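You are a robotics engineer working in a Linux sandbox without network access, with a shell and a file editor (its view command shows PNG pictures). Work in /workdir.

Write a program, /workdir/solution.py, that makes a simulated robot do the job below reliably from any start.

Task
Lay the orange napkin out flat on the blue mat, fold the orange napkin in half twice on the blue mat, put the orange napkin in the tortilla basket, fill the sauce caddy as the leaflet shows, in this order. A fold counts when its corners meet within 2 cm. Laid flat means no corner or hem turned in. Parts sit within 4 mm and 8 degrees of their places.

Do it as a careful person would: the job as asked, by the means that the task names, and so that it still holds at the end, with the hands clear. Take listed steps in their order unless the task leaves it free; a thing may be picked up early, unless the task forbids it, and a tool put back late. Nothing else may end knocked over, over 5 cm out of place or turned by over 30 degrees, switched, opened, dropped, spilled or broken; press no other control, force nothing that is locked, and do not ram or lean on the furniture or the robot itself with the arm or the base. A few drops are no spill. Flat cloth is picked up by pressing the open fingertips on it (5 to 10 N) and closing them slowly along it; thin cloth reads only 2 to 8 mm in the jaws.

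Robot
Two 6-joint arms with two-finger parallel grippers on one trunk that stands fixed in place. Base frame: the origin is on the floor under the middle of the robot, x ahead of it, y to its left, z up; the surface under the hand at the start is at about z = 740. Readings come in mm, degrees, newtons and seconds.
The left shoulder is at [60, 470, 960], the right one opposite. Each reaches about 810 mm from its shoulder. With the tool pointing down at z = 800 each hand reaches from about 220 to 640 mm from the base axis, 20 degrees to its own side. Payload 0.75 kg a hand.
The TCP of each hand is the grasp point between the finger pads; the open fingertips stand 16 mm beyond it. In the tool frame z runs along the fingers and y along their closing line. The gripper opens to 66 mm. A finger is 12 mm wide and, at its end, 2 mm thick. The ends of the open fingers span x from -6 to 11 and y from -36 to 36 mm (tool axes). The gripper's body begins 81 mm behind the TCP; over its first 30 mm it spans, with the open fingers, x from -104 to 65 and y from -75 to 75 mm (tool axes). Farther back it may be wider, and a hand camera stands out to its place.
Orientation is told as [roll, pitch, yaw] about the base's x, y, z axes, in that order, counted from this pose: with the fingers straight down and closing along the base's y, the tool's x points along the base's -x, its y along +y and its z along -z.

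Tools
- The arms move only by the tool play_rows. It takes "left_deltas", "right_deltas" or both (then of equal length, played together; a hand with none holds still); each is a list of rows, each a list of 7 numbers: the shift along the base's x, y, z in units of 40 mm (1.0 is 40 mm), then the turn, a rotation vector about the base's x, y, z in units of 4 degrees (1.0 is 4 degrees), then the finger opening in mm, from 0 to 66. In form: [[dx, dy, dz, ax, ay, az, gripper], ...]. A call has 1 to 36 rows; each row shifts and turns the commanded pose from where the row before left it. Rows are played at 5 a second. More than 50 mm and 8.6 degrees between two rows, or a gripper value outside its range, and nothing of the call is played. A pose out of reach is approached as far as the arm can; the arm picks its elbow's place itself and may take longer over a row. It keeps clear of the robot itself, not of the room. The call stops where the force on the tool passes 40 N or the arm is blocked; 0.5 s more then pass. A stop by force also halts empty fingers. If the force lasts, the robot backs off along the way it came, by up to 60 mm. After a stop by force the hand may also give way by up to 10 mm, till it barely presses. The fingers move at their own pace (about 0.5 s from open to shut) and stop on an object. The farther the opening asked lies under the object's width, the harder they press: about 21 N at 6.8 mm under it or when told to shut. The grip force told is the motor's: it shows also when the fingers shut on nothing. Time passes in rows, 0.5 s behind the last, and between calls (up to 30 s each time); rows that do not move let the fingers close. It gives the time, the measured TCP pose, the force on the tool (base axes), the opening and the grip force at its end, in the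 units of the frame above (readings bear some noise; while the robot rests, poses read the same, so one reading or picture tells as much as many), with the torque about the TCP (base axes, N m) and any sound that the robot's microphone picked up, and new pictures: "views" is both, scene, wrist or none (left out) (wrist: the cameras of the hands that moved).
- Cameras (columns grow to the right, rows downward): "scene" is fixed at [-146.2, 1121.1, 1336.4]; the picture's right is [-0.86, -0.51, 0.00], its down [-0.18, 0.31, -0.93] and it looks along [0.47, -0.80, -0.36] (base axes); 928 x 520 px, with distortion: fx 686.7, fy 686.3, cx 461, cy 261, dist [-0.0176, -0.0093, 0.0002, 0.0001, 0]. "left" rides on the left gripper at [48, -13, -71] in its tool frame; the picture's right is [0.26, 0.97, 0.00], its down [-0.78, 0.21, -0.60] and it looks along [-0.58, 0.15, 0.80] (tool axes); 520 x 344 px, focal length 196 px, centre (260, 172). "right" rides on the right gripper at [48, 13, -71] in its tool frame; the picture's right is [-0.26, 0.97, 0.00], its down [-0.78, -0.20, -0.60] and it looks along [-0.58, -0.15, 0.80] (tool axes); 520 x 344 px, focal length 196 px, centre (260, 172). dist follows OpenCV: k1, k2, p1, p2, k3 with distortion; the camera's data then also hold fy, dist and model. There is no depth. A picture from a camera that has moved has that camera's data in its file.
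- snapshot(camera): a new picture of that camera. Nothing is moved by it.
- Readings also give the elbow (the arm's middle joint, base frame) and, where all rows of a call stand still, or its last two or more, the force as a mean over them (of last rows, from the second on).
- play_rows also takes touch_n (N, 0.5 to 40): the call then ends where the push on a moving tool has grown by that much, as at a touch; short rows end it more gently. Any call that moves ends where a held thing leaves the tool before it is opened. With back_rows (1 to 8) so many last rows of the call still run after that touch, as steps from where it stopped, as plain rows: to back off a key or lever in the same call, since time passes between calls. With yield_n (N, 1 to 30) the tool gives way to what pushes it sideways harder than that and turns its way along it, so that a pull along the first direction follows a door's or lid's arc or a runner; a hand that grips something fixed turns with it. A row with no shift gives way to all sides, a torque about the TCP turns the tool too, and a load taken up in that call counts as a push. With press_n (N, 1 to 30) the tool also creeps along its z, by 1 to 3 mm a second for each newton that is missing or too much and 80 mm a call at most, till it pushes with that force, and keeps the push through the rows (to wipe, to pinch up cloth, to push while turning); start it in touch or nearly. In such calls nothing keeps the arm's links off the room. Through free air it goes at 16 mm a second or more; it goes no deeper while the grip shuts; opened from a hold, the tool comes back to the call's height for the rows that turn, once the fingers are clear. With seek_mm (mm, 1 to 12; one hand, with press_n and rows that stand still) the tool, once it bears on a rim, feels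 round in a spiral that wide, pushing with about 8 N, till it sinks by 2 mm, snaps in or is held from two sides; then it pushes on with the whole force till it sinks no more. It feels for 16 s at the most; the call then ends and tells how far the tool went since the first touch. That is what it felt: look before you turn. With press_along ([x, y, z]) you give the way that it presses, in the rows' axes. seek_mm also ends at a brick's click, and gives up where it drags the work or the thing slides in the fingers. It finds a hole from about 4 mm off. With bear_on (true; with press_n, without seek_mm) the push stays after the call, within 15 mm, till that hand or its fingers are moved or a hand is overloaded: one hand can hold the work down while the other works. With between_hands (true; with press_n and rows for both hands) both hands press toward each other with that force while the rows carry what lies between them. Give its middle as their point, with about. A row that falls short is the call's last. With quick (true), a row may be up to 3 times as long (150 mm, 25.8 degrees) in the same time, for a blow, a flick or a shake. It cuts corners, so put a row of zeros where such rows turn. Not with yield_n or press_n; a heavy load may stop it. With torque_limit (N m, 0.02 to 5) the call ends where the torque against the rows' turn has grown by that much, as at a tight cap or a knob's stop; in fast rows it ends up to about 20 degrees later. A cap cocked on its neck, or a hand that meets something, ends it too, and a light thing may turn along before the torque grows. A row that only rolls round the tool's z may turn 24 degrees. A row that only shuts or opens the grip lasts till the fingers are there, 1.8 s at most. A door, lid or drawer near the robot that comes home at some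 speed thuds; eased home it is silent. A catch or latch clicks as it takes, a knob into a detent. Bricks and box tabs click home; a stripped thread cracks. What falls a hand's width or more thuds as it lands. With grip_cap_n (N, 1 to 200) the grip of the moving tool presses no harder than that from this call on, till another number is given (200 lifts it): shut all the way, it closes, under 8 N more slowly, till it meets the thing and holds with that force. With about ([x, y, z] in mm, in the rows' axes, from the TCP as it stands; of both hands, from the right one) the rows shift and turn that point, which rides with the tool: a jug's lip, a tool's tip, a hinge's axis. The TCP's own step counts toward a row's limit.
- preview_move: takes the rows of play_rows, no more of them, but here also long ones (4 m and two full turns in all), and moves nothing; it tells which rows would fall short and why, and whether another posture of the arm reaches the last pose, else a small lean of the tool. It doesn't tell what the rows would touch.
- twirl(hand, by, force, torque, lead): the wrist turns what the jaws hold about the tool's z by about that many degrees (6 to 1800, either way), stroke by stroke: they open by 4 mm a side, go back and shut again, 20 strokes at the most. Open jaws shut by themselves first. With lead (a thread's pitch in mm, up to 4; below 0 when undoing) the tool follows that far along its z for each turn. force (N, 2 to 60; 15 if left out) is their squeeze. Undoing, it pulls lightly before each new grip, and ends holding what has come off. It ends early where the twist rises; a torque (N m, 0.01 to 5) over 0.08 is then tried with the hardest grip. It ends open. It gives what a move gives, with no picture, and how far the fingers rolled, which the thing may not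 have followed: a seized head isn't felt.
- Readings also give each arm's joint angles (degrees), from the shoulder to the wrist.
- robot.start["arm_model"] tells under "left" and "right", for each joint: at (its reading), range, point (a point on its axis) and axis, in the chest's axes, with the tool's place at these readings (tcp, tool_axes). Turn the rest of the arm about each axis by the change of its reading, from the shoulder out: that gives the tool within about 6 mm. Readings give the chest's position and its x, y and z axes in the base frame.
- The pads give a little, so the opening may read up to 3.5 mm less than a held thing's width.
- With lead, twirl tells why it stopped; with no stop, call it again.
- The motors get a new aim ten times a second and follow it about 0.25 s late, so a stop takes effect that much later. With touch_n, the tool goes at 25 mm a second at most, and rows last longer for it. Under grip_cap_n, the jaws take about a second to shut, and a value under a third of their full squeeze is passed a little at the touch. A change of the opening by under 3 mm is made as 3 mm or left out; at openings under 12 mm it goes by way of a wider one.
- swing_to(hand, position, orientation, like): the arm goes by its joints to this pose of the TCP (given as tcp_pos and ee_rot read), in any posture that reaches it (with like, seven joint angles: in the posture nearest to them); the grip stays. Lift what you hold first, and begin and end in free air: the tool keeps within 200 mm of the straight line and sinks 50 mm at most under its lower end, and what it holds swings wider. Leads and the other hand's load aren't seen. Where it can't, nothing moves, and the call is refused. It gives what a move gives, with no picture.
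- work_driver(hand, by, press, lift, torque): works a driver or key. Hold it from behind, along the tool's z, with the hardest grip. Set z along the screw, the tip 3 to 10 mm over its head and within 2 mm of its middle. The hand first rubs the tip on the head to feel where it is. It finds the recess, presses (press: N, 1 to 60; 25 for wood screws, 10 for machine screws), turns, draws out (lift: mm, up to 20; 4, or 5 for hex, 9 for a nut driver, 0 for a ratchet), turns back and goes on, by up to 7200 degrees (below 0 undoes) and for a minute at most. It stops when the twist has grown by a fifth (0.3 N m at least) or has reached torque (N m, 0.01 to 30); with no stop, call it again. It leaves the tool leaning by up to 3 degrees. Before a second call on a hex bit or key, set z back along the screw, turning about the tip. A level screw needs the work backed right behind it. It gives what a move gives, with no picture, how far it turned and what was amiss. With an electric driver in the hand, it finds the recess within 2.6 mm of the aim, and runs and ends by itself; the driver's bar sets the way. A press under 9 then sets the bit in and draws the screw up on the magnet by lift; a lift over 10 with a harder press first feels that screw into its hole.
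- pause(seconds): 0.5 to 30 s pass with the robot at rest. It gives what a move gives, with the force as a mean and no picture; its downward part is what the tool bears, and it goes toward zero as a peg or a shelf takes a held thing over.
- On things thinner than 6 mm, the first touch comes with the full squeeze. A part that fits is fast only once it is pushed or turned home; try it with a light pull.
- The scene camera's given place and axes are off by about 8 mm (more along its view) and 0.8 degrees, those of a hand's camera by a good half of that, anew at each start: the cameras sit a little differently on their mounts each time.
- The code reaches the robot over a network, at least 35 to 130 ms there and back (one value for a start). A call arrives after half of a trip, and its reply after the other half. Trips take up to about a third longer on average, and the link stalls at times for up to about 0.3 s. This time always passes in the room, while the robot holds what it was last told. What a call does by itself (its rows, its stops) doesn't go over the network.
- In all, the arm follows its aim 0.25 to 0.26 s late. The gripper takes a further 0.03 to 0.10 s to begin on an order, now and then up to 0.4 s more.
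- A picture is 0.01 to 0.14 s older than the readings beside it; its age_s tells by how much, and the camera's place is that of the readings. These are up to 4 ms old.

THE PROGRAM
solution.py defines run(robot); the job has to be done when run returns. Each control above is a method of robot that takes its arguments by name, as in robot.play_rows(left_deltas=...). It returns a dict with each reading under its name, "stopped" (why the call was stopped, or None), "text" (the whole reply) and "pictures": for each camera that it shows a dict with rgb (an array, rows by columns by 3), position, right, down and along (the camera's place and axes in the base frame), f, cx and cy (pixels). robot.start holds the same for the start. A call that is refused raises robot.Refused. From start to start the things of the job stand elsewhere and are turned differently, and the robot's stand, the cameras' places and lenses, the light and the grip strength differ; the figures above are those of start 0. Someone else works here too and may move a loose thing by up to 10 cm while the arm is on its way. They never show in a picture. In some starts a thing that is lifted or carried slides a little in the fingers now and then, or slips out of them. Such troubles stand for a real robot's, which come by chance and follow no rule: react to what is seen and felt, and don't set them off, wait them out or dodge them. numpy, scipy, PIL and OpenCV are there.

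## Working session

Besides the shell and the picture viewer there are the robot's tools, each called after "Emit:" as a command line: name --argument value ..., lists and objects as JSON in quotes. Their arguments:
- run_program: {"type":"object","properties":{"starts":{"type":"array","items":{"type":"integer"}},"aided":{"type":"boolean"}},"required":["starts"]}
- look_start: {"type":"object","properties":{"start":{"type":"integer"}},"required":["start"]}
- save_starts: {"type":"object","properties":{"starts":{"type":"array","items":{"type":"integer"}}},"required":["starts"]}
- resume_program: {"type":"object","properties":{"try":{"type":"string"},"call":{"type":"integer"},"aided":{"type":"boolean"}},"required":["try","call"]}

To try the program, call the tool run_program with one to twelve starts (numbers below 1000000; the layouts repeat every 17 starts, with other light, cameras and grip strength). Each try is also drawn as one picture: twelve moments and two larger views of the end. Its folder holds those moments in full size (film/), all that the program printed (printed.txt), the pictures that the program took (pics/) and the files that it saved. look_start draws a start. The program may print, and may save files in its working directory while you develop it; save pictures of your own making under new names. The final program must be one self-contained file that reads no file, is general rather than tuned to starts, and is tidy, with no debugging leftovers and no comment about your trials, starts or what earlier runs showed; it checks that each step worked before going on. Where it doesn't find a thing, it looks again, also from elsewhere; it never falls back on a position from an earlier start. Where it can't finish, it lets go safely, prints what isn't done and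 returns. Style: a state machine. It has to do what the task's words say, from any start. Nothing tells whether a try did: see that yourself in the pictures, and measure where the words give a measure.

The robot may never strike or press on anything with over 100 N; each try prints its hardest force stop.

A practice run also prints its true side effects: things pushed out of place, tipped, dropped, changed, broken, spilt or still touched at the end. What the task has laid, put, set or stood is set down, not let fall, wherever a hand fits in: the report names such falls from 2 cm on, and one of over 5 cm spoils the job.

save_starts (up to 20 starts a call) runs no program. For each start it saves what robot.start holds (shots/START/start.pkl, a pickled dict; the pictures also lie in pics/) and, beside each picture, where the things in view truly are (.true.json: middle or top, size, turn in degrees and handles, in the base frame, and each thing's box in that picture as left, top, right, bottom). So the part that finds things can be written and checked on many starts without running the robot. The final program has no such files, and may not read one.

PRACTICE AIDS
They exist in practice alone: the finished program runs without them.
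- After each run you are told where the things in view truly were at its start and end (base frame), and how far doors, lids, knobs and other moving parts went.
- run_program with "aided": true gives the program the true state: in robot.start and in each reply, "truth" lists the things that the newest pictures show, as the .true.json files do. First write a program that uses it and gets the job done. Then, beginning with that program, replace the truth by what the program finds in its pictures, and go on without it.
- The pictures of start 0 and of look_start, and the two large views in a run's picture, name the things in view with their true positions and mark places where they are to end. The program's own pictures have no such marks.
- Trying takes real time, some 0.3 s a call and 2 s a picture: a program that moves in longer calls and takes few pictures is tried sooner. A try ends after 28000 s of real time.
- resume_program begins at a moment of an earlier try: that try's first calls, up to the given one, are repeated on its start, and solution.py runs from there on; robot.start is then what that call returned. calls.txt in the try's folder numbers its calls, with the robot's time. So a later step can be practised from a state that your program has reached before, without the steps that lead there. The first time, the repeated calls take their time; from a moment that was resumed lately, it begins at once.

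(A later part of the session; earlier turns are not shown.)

```bash
cd /workdir; wc -l src/*.py; cat dev/build.sh; ls dev | head -100
```

```text
   328 src/a_core.py
   146 src/b_calib.py
   180 src/c_rig.py
   115 src/d_room.py
   216 src/e_sheet.py
   254 src/f_cloth.py
   323 src/g_napkin.py
   332 src/h_things.py
   377 src/i_caddy.py
   198 src/m_job.py
    93 src/z_dev.py
  2562 total
#!/bin/bash
# build.sh [experiment file] : dev build;  build.sh final : clean build
cd /workdir
if [ "$1" == final ]; then cat src/[a-y]_*.py | grep -v '# dev$' > solution.py; grep -n 'OPT\|note(' solution.py | grep -v 'def note\|\.note(' ; else cat src/[a-y]_*.py src/z_dev.py $1 > solution.py; fi
python3 -m py_compile solution.py && wc -l solution.py
base0.py
brief.py
build.sh
c1.py
cal0.py
cal1.py
cal2.py
e1.py
e2.py
e3.py
e4.py
e5.py
e6.py
e7.py
e8.py
ev.py
f1.py
f2.py
fake.py
fing.py
fv.py
fv2.py
g1.py
g2.py
g3.py
lib.py
mont.py
pin.py
pinches.py
shots.py
show.py
smoke.py
smoke2.py
smoke3.py
stiff.py
stiff2.py
stiff3.py
t10.py
t11.py
t12.py
t13.py
t14.py
t15.py
t16.py
t17.py
t18.py
t2.py
t20.py
t21.py
t22.py
t23.py
t24.py
t25.py
t26.py
t27.py
t28.py
t29.py
t3.py
t30.py
t31.py
t32.py
t33.py
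t34.py
t35.py
t36.py
t37.py
t38.py
t4.py
t40.py
t41.py
t42.py
t43.py
t44.py
t45.py
t46.py
t47.py
t48.py
t49.py
t5.py
t6.py
t7.py
t8.py
t9.py
t_cal.py
table.py
tops.py
v1.py
x.py
```

```bash
cd /workdir; cat src/g_napkin.py
```

```text
# ---------------------------------------------------------------- spreading the napkin

class Spreader:
    """Lays the napkin out by lifting it at two tips, again and again, until these are two corners."""

    def __init__(self, hands):
        self.hands, self.rig, self.room = hands, hands.rig, hands.room
        x, y = self.room.mat[:2]
        self.home = np.array([max(x - 25, 432), min(y + 36, -18)])    # the middle of the spread napkin
        self.shuns = []    # points where taking hold led nowhere
        self.lifts = 0     # by two tips, since the last fresh start by one

    def improve(self, sheet):
        """Lift the napkin and lay it down once more; false if no part of it is in reach."""
        stalled = self.lifts >= (5 if sheet.area < 0.6 * SIZE ** 2 else 10)
        if self.lies_on_mat(sheet) and not stalled and self.spread(sheet):
            return True
        self.lifts = 0
        return self.draw_out(sheet)

    def lies_on_mat(self, sheet):
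        return mat_distance(sheet.middle, self.room.mat) < 20

    def shunned(self, point):
        return sum(norm(point - other) < 35 for other in self.shuns[-4:])

    def well_placed(self, sheet):
        return (abs(bearing(sheet.axes[0])) < 12 and np.all(np.abs(sheet.corners.mean(0) - self.home) < [35, 25])
                and mat_distance(sheet.corners, self.room.mat).max() < 2)

    def take(self, grabs, stances):
        """Pinch the napkin; lets go again unless every hand holds cloth."""
        if self.hands.pinch(grabs, stances):
            self.shuns.clear()
            return True
        note('untaken')  # dev
        self.shuns += [grab.point for side, grab in grabs.items() if not self.hands.grips(side)]
        self.hands.release(45)
        return False

    def draw_out(self, sheet, depth=26.0):
        """Lift the napkin by one tip and draw it out across the mat; false if no tip is in reach."""
        order = sorted(sheet.tips, key=lambda tip: 70 * self.shunned(sheet.inside(tip, depth)[0])
                       - norm(sheet.outline[tip] - sheet.middle) - 80 * sheet.cornerness(tip))
        spots = [sheet.inside(tip, depth) for tip in order] + [(sheet.middle, along(0))]
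        for point, inward in spots:
            for side in HANDS[::1 if point[1] > self.room.mat[1] - 20 else -1]:
                grabs = {side: Grab(point, inward, 46, strict=45)}
                stances = self.hands.plan(grabs)
                if stances:
                    note('one', side=side, xy=point)  # dev
                    if self.take(grabs, stances):
                        self.hands.carry([({side: at(self.rig.tip(side), 900)}, 45)])
                        self.trail(side)
                    return True
        return False

    def trail(self, side):
        """Let the napkin hang from one hand, then trail it onto the mat."""
        hands, sign = self.hands, self.rig.arms[side].sign
        hands.headings[side] = -45 * sign
        first, last = self.room.mat[:2] + [-170, -90 * sign], self.room.mat[:2] + [125, 140 * sign]
        if hands.carry([({side: at(self.room.mat[:2] + [0, 150 * sign], 1170)}, 45)]):
            hands.carry([({side: at(first + share * (last - first), z)}, 42)
                         for share, z in ((0, 1170), (0.15, 1090), (0.6, 900), (1, MAT_Z + 14))])
        hands.release(50)

    def pairs(self, sheet):
        """Pairs of tips, those first that are most like two corners with a hem between them."""
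        ranked = []
        for pair in itertools.combinations(sheet.tips, 2):
            span = sheet.outline[pair[0]] - sheet.outline[pair[1]]
            length, hem = norm(span), sheet.hem_between(*pair)
            if length > 150:
                score = hem + 0.4 * min(length, SIZE) - 1.5 * max(length - SIZE - 10, 0)
                score += 30 * abs(span[1]) / length - 80 * (length < 250 and sheet.area > 0.58 * SIZE ** 2)
                score += sum(100 * sheet.cornerness(tip) - 60 * self.shunned(sheet.outline[tip]) for tip in pair)
                ranked.append((-score, pair, hem))
        return [entry[1:] for entry in sorted(ranked)[:8]]

    @staticmethod
    def grabs_for(sheet, pair, hem):
        """Ways to take two tips, one in each hand: (grabs, turn that squares them, penalty)."""
        for tips in (pair, pair[::-1]):
            left, right = sheet.outline[list(tips)]
            leftward = unit(left - right)
            swing = wrap(90 - bearing(leftward))
            if abs(swing) > 112:
                continue
            # Only a grip on the very edge lays the corners down without a tuck.
            yield ({side: Grab(*sheet.inside(tip, 25), 46) for side, tip in zip(HANDS, tips)},
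                   swing, 4.0 if hem < 240 else 14.0)
            if hem > 0.6 * norm(left - right) and (hem > 240 or min(sheet.bend[list(tips)]) > 45):
                inward = across(leftward) * np.sign(across(leftward) @ (sheet.middle - left))
                edges = [sheet.outline[norm(sheet.outline - point + 8 * inward).argmin()]
                         for point in (left - 12 * leftward, right + 12 * leftward)]
                yield {side: Grab.at_edge(edge, inward, 27, still=False)
                       for side, edge in zip(HANDS, edges)}, swing, 0.0

    def spread(self, sheet):
        """Take two tips, let the napkin hang taut between them and lay it out; false if none will do."""
        for pair, hem in self.pairs(sheet):
            options = []
            for grabs, swing, penalty in self.grabs_for(sheet, pair, hem):
                stances = self.hands.plan(grabs)
                if stances:
                    cost = sum(stance[0] for stance in stances.values()) + (swing / 70) ** 2 + penalty
                    options.append((cost, grabs, stances, swing))
            if options:
                _, grabs, stances, swing = min(options, key=lambda option: option[0])
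                note('two', a=grabs['left'].point, b=grabs['right'].point, hem=hem, psi=swing, edge=grabs['left'].by_edge, way=1)  # dev
                if self.take(grabs, stances):
                    self.lay_out(swing, grabs["left"].by_edge)
                return True
        return False

    def lay_out(self, swing, by_edge):
        """Hang the napkin squarely in front of the robot and trail it onto the mat."""
        rig, hands = self.rig, self.hands
        self.lifts += 1
        tips, widest = hands.tips(), (135 if by_edge else 131)
        half = min(norm(tips["left"] - tips["right"]) / 2, widest) - 8

        def both(x, z):
            return {side: at(self.home + [x, arm.sign * half], z) for side, arm in rig.arms.items()}

        held = hands.carry([({side: at(tip, 860) for side, tip in tips.items()}, 45)])
        for side in HANDS:
            hands.headings[side] += swing
        if held and hands.carry([(both(-100, 1110), 45)]):
            half = self.draw_taut(widest) - 2
            note('taut', span=2 * half + 4)  # dev
            OPT['shake'] = RNG.random() < 0.4; note('shake', on=OPT['shake'])  # dev
            if OPT['shake']:  # dev
                hands.shake([0, 0, 60])  # dev
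            end = SIZE / 2 - 28
            if hands.holding() and hands.carry(
                    [(both(end - 400, 1110), 45), (both(end - 205, 932), 40), (both(end - 40, 790), 40),
                     (both(end, MAT_Z + (DROP_HEIGHT if by_edge else 18)), 20)]):
                hands.release()
                return
        self.after_slip()

    def draw_taut(self, widest):
        """The hands part until they feel the pull; gives half their distance."""
        rig = self.rig
        rig.move({side: pose(rig.tip(side) + [0, 3 * arm.sign, 0], pace=4) for side, arm in rig.arms.items()})
        rest = widest - norm(rig.tip("left") - rig.tip("right")) / 2
        if rest > 2:
            steps = int(np.ceil(rest / 5))
            rig.play({side: [[0, arm.sign * rest / steps / 40, 0, 0, 0, 0, 0]] * steps
                      for side, arm in rig.arms.items()}, touch_n=4)
        return norm(rig.tip("left") - rig.tip("right")) / 2

    def after_slip(self):
        """Bring down what is still held."""
        hands = self.hands
        note('slip', why=self.rig.stopped)  # dev
        hands.forget_empty()
        if len(hands.headings) == 1 and hands.tips().popitem()[1][2] > MAT_Z + 110:
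            self.trail(*hands.headings)
        elif hands.headings:
            hands.carry([({side: at(tip, MAT_Z + 16) for side, tip in hands.tips().items()}, 30)])
            hands.release(50)


# ---------------------------------------------------------------- folding the napkin and putting it away

HALF = 147.0       # from the hems to the crease of a true fold
SHORTFALL = 6.0    # the first fold leaves so much of the lower hem bare, for the fingers to catch


class Folder:
    """Folds the napkin by lifting its midline and trailing it down again; draws it into the basket."""

    def __init__(self, hands, flat):
        self.hands, self.rig = hands, hands.rig
        self.margins, self.width = flat.margins(), flat.sides()[0]
        self.home = np.array([max(hands.room.mat[0] - 175, 295) + HALF / 2, -34])    # of the halved napkin
        self.misses = 0    # how often the lower layer stayed behind

    def aim(self, side, grab, hems, inset, shift=0.0, layers=1):
        """Move a grab onto the midline between two hems, by the middle stripe, and so far inside the edge."""
        sheet, onward = self.hands.close_up(side, grab.point, layers), grab.onward
        if sheet.area:
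            stripe = (self.margins[hems[0]] - self.margins[hems[1]]) / 2 - shift
            offset = sheet.stripe_near(grab.point + stripe * onward, onward, np.outer([2, 36], grab.inward))
            point = grab.point + offset * onward
            grab.point = sheet.edge_near(point, grab.inward) + inset * grab.inward if inset else point
            note('aim', s=side[0], off=offset, deep=(grab.point - point) @ grab.inward)  # dev

    def hang_and_lay(self, stances, spine, onward):
        """Lift the held midline until the halves hang, and trail them so that it ends at `spine`."""
        hands, tips, line = self.hands, self.hands.tips(), across(onward)
        half = norm(tips["left"] - tips["right"]) / 2 + 1.5
        swing = turn([0, 0, wrap(bearing(line) - bearing(tips["left"] - tips["right"]))])
        ways = {side: [pose(at(tip, MAT_Z + 150), pace=22)] + [
            pose(at(spine - back * onward + self.rig.arms[side].sign * half * line, MAT_Z + height),
                 swing @ stances[side][2], pace=pace)
            for back, height, pace in ((160, 150, 22), (160, 150, 22), (130, 115, 22), (70, 62, 22), (12, 18, 14))]
            for side, tip in tips.items()}
        return self.lay_down(ways, onward)

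    def lay_down(self, ways, onward):
        """Carry the held edge to the ends of these ways and let go; false if it got lost."""
        if self.rig.move(ways) and self.hands.holding():
            self.hands.slip_off(onward)
            return True
        note('lost', why=self.rig.stopped)  # dev
        self.hands.set_down()
        return False

    def fold_once(self, flat):
        """The near half ends on top of the far half."""
        hands, (away, rightward), corners = self.hands, flat.axes, flat.corners
        grabs = {side: Grab.on_line(corners[ends].mean(0) - SHORTFALL / 2 * away, sign * rightward, away, 11)
                 for side, ends, sign in (("left", [0, 3], 1), ("right", [1, 2], -1))}
        stances = hands.plan(grabs)
        if not (stances and hands.hover(grabs, stances)):
            return False
        for side, grab in grabs.items():
            self.aim(side, grab, ("near", "far"), 11, -SHORTFALL / 2)
        if not hands.pinch(grabs, stances, exact=True):
            hands.unpinch(grabs)
            return False
        return self.hang_and_lay(stances, self.home + [HALF / 2, 0], along(0))

    def fold_twice(self, halved):
        """The right half ends on top of the left. The left hand, leaning, catches the bare lower hem."""
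        hands, (away, rightward) = self.hands, halved.axes
        hem = halved.edge_near(halved.corners[:2].mean(0), away)
        inset, heading = 5.0 - self.misses, bearing(away)
        grabs = {"left": Grab.on_line(hem, away, -rightward, inset),
                 "right": Grab.on_line(halved.edge_near(hem + HALF * away, -away), -away, -rightward, 15)}
        crease = at(grabs["right"].point, MAT_Z)
        tilt = min(range(0, 20, 2), key=lambda tilt: max(self.rig.arms["right"].overreach(tool(heading, tilt), crease), 0))
        stances = {"left": (0, heading, tool(heading, 27 + tilt)), "right": (0, heading, tool(heading, tilt))}
        if not hands.hover(grabs, stances):
            return False
        self.aim("left", grabs["left"], ("right", "left"), inset, layers=2)
        self.aim("right", grabs["right"], ("right", "left"), None, layers=3)
        hem = grabs["left"].point - inset * away
        if not (hands.pinch(grabs, stances, exact=True) and self.both_layers_rise(hem, away)):
            hands.unpinch(grabs)
            return False
        return self.hang_and_lay(stances, self.home + [-4, 56], along(90))

    def both_layers_rise(self, hem, away):
        """Lift a little more and see whether the mat has come bare where the hem lay."""
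        self.rig.move({side: pose(at(tip, MAT_Z + 34), pace=10) for side, tip in self.hands.tips().items()}, rest=1)
        view = self.rig.view("left")
        pixels = view.project([at(hem + depth * away + aside * across(away), MAT_Z + 1)
                               for depth in (3, 5, 7, 9) for aside in (-4, 0, 4)])
        bare = np.mean(sample(view.rgb[..., 2], pixels) > sample(view.rgb[..., 0], pixels))
        note('mid2', bare=100 * bare, w=self.rig.arms['left'].width)  # dev
        self.misses += bare < 0.5
        return bare >= 0.5

    def mend(self, sheet, side, excess, wanted):
        """Where to press on the top layer, and how to draw it, to bring its near corner to its place.

        That lies `wanted` inside the outline. If the corner is on the outline, it overhangs by `excess`.
        """
        inwards, corner = sheet.axes * [[1], [self.rig.arms[side].sign]], sheet.corners[HANDS.index(side)]
        top = sheet.top_corner(corner + (3 + np.array(wanted)) @ inwards, *inwards,
                               (self.margins["near"], self.margins[side]))
        short = np.maximum(inwards @ (top - corner), 0)
        shift = wanted - np.where(short > 2.5, short, -np.maximum(excess, 0))
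        note('miss', s=side[0], short=short, over=np.array(excess), _top=top, _corner=corner, _in=inwards)  # dev
        return corner + (short + np.where(shift < 2, 26, 80)) @ inwards, shift @ inwards

    def mends_once(self, halved):
        near, right, _, left = halved.sides()
        return {side: self.mend(halved, side, [2 * (depth - HALF - 4), near - self.width - 3], [SHORTFALL, 0])
                for side, depth in zip(HANDS, (left, right))}

    def hem_mend(self, halved):
        """Where and how to draw the top layer back so that the middle of the lower hem lies bare."""
        away, rightward = halved.axes
        hem = halved.edge_near(halved.corners[:2].mean(0), away)
        bare = SHORTFALL + halved.stripe_near(hem + (self.margins["near"] + SHORTFALL) * away, away,
                                              np.outer([-30, 30], rightward))
        note('bare', mm=bare)  # dev
        return hem + 45 * away, max(SHORTFALL + 2 + 2 * self.misses - bare, 0) * away

    def mend_twice(self, folded):
        near, right, _, _ = folded.sides()
        return self.mend(folded, "right", [0, 2 * (near - HALF - 4)], [SHORTFALL / 2, 0])

    def put_away(self, folded, basket):
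        """Take the napkin by its spine and trail it over the rim into the basket."""
        hands, inward = self.hands, folded.axes[1]
        grabs = {"left": Grab.at_edge(folded.edge_near(folded.corners[[0, 3]].mean(0), inward), inward, 48, True)}
        grabs = OPT.get('away', lambda g, f: g)(grabs, folded)  # dev
        stances = hands.plan(grabs)
        if not (stances and hands.hover(grabs, stances) and hands.pinch(grabs, stances)):
            hands.release()
            return False
        self.rig.picture('left'); note('taken', _c=REC.corners() if REC.truth else None)  # dev
        start, ahead = self.rig.tip("left")[:2], along(90 + basket[2])
        end = basket[:2] + 40 * ahead
        guides = np.array([start, start - 110 * inward, end - 170 * ahead, end])
        tail, way = start + 90 * inward, []
        for u in np.linspace(0, 1, 15)[1:]:
            point = np.dot([(1 - u) ** 3, 3 * u * (1 - u) ** 2, 3 * u * u * (1 - u), u ** 3], guides)
            pull = unit(point - tail)
            tail = point - 90 * pull
            height = np.interp(norm(end - point), [0, 25, 115, 200, 300], [20, 32, 65, 65, 24])
            heading = stances["left"][1] + wrap(bearing(pull) - bearing(-inward))
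            way.append(pose(at(point, MAT_Z + height), tool(heading), pace=22))
        return self.lay_down({"left": way}, ahead)


def is_folded(sheet, quarters):
    """Whether the outline is about that of so many quarters of the napkin, side by side."""
    sides = np.tile([quarters * HALF, HALF], 2)
    return 0.85 < sheet.area / (quarters * HALF ** 2) < 1.3 and np.abs(sheet.sides() - sides - 3).max() < 24


def lies_in(sheet, basket):
    return np.abs((sheet.outline - basket[:2]) @ turn2(basket[2])).max() < BASKET_HALF - 4
```

```bash
cd /workdir; cat src/f_cloth.py
```

```text
# ---------------------------------------------------------------- handling cloth

CREEP = 2.5    # a hand slides about so far outward as it starts to press
PRESS = 8.0    # of the fingertips on the cloth, in newtons
DOWN = [0, 0, -1]


class Grab:
    """Where and how a hand pinches cloth; `inward` leads from there into the cloth."""

    def __init__(self, point, inward, opening, heading=None, strict=35.0):
        self.point, self.inward, self.opening, self.strict = np.asarray(point), inward, opening, strict
        self.heading = bearing(inward) if heading is None else heading
        self.roll, self.by_edge, self.still, self.onward = np.zeros(3), False, False, None

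    @classmethod
    def at_edge(cls, edge, inward, reach, still=False, roll=5.0):
        """One finger beside the cloth pushes its edge up against the other, `reach` inside it.

        The outer finger is rolled lower. With `still`, the inner one stays where it is;
        else the hand rolls level as it closes.
        """
        opening = reach + 11
        grab = cls(edge + (reach - opening / 2) * inward, inward, opening, bearing(inward) + 90, 8.0)
        grab.roll, grab.by_edge, grab.still = roll * at(-across(inward), 0), True, still
        return grab

    @classmethod
    def on_line(cls, edge, inward, onward, inset):
        """The fingers close on a line that runs inward from the edge; `onward` leads across it."""
        grab = cls(edge + inset * inward, inward, 44, strict=6.0)
        grab.onward = onward
        return grab

    def widen(self):
        self.point, self.opening = self.point + 3 * self.inward, min(self.opening + 6, OPEN)

    def closing(self):
        """Rows that come to bear and then close the fingers, in an unbroken motion."""
        shares = np.r_[[1] * 6, np.linspace(1, 0, 7), 0, 0]
        shifts = -np.diff(shares, prepend=1)[:, None] * at(self.inward, 0) * self.opening / 80
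        turns = np.diff(np.clip(3 * shares - 1.5, 0, 1), prepend=1)[:, None] * self.roll * 0.3
        return stirred(np.c_[shifts * self.still, turns * (not self.still), self.opening * shares])


def stirred(rows):
    """These rows with a tremor too small to matter, so that each takes its time and no more."""
    rows = np.array(rows, float)
    rows[:, 0] += 0.004 * (-1) ** np.arange(len(rows))
    return rows


class Hands:
    """Pinching, carrying and laying down cloth with one hand or both."""

    def __init__(self, rig, room):
        self.rig, self.room = rig, room
        self.headings = {}    # of the hands that hold cloth

    def tips(self):
        return {side: self.rig.tip(side) for side in self.headings}

    def survey(self):
        """Both hands rise over the mat; gives their views."""
        x, y = self.room.mat[:2]
        return self.tidied(self.rig.look({
            side: [self.raised(side), pose([x - 85, y + 30 + 150 * arm.sign, 1035], tool(-100 * arm.sign, 5), OPEN)]
            for side, arm in self.rig.arms.items()}))

    def tidied(self, views):
        """These views without the other things that have warm colours."""
        self.room.blank_out(views, ["caddy", *CRUETS])
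        return views

    def look_at(self, spot, back=150.0):
        """The view of the nearer hand from so far short of a spot on the table."""
        side = "left" if spot[1] > self.room.mat[1] else "right"
        arm, ways = self.rig.arms[side], {s: self.parked(s) for s in HANDS}
        heading, back = arm.outward(spot), min(back, norm(spot - arm.shoulder[:2]) - 270)
        tilt = bearing([330, back + 48]) - 18
        ways[side][1] = pose(at(spot - back * along(heading), 985), tool(heading, tilt), OPEN)
        self.rig.travel(ways, rest=2)
        return self.tidied([self.rig.view(side)])[0]

    def close_up(self, side, point, layers=1):
        """The napkin round that point, as a hand sees it from just above."""
        return Sheet([self.rig.view(side)], self.room.mat, point, half=80, z=MAT_Z + 2 * layers)

    def raised(self, side, z=890.0):
        """A waypoint straight over the hand."""
        tip = self.rig.tip(side)
        return pose() if tip[2] > z - 15 else pose(at(tip, z))

    def parked(self, side):
        """The way of an idle hand to where it hinders nothing."""
        sign = self.rig.arms[side].sign
        return [self.raised(side), pose([340, 330 * sign, 1010], tool(-65 * sign, 5), OPEN)]

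    def withdraw(self):
        self.rig.travel({side: self.parked(side) for side in HANDS})

    def approach(self, goals, grips):
        """Bring hands over their (tip, axes) goals, an idle one out of the way; true if they got there."""
        ways = {side: self.parked(side) for side in HANDS}
        for side, (tip, axes) in goals.items():
            ways[side] = [self.raised(side), pose(at(tip, 885), axes, grips[side]),
                          pose(tip + 45 * UP, axes), pose(tip + 18 * UP, pace=20)]
        return self.rig.travel(ways) and all(norm(self.rig.tip(side) - tip - 18 * UP) < 25
                                             for side, (tip, _) in goals.items())

    def plan(self, grabs):
        """Stances for {hand: Grab}, or None if there are none."""
        return self.room.together({
            side: self.room.stances(side, at(grab.point, MAT_Z), grab.heading, grab.opening, grab.strict,
                                    turn(grab.roll))
            for side, grab in grabs.items()})

    def landing(self, side, grab):
        """Where to aim the fingertips so that they come to bear on the grab's point."""
        return at(grab.point - CREEP * along(self.rig.arms[side].outward(grab.point)), MAT_Z)

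    def hover(self, grabs, stances):
        """Bring the open fingers just over their points; true if they got there."""
        return self.approach({side: (self.landing(side, grab), stances[side][2]) for side, grab in grabs.items()},
                             {side: grab.opening for side, grab in grabs.items()})

    def land(self, grabs, stances, exact):
        """Lower the open fingers to the cloth; if it must be exact, try until they bear at the right place."""
        rig, aims = self.rig, {side: self.landing(side, grab) for side, grab in grabs.items()}
        for tries_left in (2, 1, 0):
            rig.move({side: pose(aim + 5 * UP, stances[side][2], pace=7) for side, aim in aims.items()})
            if not (exact and tries_left):
                return
            rig.play({side: stirred([[0] * 6 + [grabs[side].opening]] * 5) for side in aims},
                     press_n=PRESS - 2, press_along=DOWN)
            misses = {side: grabs[side].point - rig.tip(side)[:2] for side in aims}
            note('landed', **{s[0]: np.array([m @ across(grabs[s].inward), m @ grabs[s].inward]) for s, m in misses.items()})  # dev
            aims = {side: aims[side] + at(0.8 * miss, 0) for side, miss in misses.items()
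                    if abs(miss @ across(grabs[side].inward)) > 1.6 or norm(miss) > 3}
            if not aims:
                return
            rig.move({side: [pose(rig.tip(side) + 9 * UP, pace=9), pose(aim + 16 * UP, pace=9)]
                      for side, aim in aims.items()})

    def pinch(self, grabs, stances, exact=False):
        """From just above, pinch the cloth and lift it a little; a hand that gets none tries again."""
        rig, empty = self.rig, dict(grabs)
        for attempt in range(3):
            if attempt:
                for grab in empty.values():
                    grab.widen()
                rig.move({side: [pose(self.landing(side, grab) + 20 * UP, stances[side][2], grab.opening), pose()]
                          for side, grab in empty.items()})
            self.land(empty, stances, exact)
            self.squeeze(empty)
            w0 = {s: rig.arms[s].width for s in empty}; t0 = {s: rig.arms[s].pose() for s in empty}  # dev
            if exact: [rig.picture(s) for s in empty]; note('tuck', _points={s: (g.point, g.inward) for s, g in empty.items()})  # dev
            rig.move({side: [pose(rig.tip(side) + 14 * UP, pace=7), pose()] for side in empty})
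            pinched(rig, grabs, empty, attempt, w0, t0)  # dev
            empty = {side: grab for side, grab in empty.items() if not self.grips(side)}
            if not empty:
                break
        self.headings = {side: stances[side][1] for side in grabs}
        return not empty

    def squeeze(self, grabs):
        """Press the open fingertips on the cloth and close them slowly, until they bite."""
        rig = self.rig
        rig.play({side: grab.closing() for side, grab in grabs.items()}, press_n=PRESS, press_along=DOWN)
        OPT['first'] = {s: (rig.arms[s].width, rig.reply[s + "_finger_force"], bool(rig.stopped)) for s in grabs}  # dev
        for force in (PRESS - 1, 3):
            if all(rig.arms[side].width < 9 and rig.reply[side + "_finger_force"] > 14 for side in grabs):
                break
            rig.play(dict.fromkeys(grabs, stirred(np.zeros((3, 7)))), press_n=force, press_along=DOWN)

    def unpinch(self, grabs):
        """Undo a pinch: press the fingers down again and open them along the cloth."""
        rig = self.rig
        rig.move({side: pose(at(grab.point, MAT_Z + 6), pace=8) for side, grab in grabs.items()})
        rig.play({side: stirred([[0] * 6 + [opening] for opening in (0, 0, 0, 0, 12, 18, 24, 30, 30)])
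                  for side in grabs}, press_n=3, press_along=DOWN)
        rig.move({side: pose(rig.tip(side) + 45 * UP, pace=12) for side in grabs})
        self.headings = {}

    def grips(self, side):
        return 0.4 < self.rig.arms[side].width < 15

    def holding(self):
        return all(map(self.grips, self.headings))

    def forget_empty(self):
        """Hands that have lost the cloth move out of the way."""
        for side in list(self.headings):
            if not self.grips(side):
                del self.headings[side]
                self.rig.move({side: self.parked(side)})

    def carry(self, path, **options):
        """Take the held cloth through ({hand: point}, pace) waypoints; true if it is still held."""
        ways = {side: [] for side in self.headings}
        for tips, pace in path:
            axes = self.room.carrying(tips, self.headings)
            for side in ways:
                ways[side].append(pose(tips[side], axes[side], pace=pace))
        return self.rig.move(ways, **options) and self.holding()

    def shake(self):
        """Jerk the held cloth up and down, so that its folds fall open."""
        rows = [[0, 0, step, 0, 0, 0, 0] for step in (0.75, -1.5, 1.5, -1.5, 0.75, 0, 0)]
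        self.rig.play(dict.fromkeys(self.headings, rows), quick=True)

    def release(self, opening=50.0):
        """Open where the hands are, then draw them up."""
        if self.headings:
            self.rig.move({side: [pose(grip=opening), pose(), pose(), pose(), pose(tip + 45 * UP, pace=15)]
                           for side, tip in self.tips().items()})
        self.headings = {}

    def slip_off(self, onward):
        """Loosen the fingers and draw them on, so that the held edge falls that way."""
        step = at(onward, 0)
        self.rig.move({side: [pose(grip=14), pose(), pose(tip + 14 * step, grip=20, pace=7),
                              pose(tip + 24 * step + 3 * UP, grip=30, pace=7),
                              pose(tip + 26 * step + 50 * UP, grip=40, pace=16)]
                       for side, tip in self.tips().items()})
        self.headings = {}

    def set_down(self):
        """Lower what is held and let go of it."""
        if self.headings:
            self.rig.move({side: pose(at(tip, MAT_Z + 16), pace=20) for side, tip in self.tips().items()})
            self.release()

    def nudge(self, jobs, floor=MAT_Z):
        """Press shut fingers lightly on the top layer and draw it along; jobs are {hand: (point, shift)}."""
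        rig = self.rig
        stances = self.plan({side: Grab(point, across(unit(shift)), 0, strict=90)
                             for side, (point, shift) in jobs.items()})
        goals = {side: (at(jobs[side][0], floor + 2), stance[2]) for side, stance in (stances or {}).items()}
        if not (goals and self.approach(goals, dict.fromkeys(jobs, 0))):
            return
        rig.move({side: pose(tip + 7 * UP, axes, pace=7) for side, (tip, axes) in goals.items()})
        rig.play(dict.fromkeys(jobs, stirred(np.zeros((5, 7)))), press_n=2.5, press_along=DOWN)
        ends = {side: rig.tip(side)[:2] + shift for side, (_, shift) in jobs.items()}
        for _ in range(4):
            rests = {side: end - rig.tip(side)[:2] for side, end in ends.items()}
            if max(map(norm, rests.values())) < 1.5:
                break
            rig.play({side: [[*rest / 160, 0, 0, 0, 0, 0]] * 4 for side, rest in rests.items()},
                     press_n=2.5, press_along=DOWN)
        rig.move({side: pose(rig.tip(side) + 45 * UP, pace=15) for side in jobs})
        note('nudged', **{s[0]: np.round(jobs[s][1]).tolist() for s in jobs})  # dev
```

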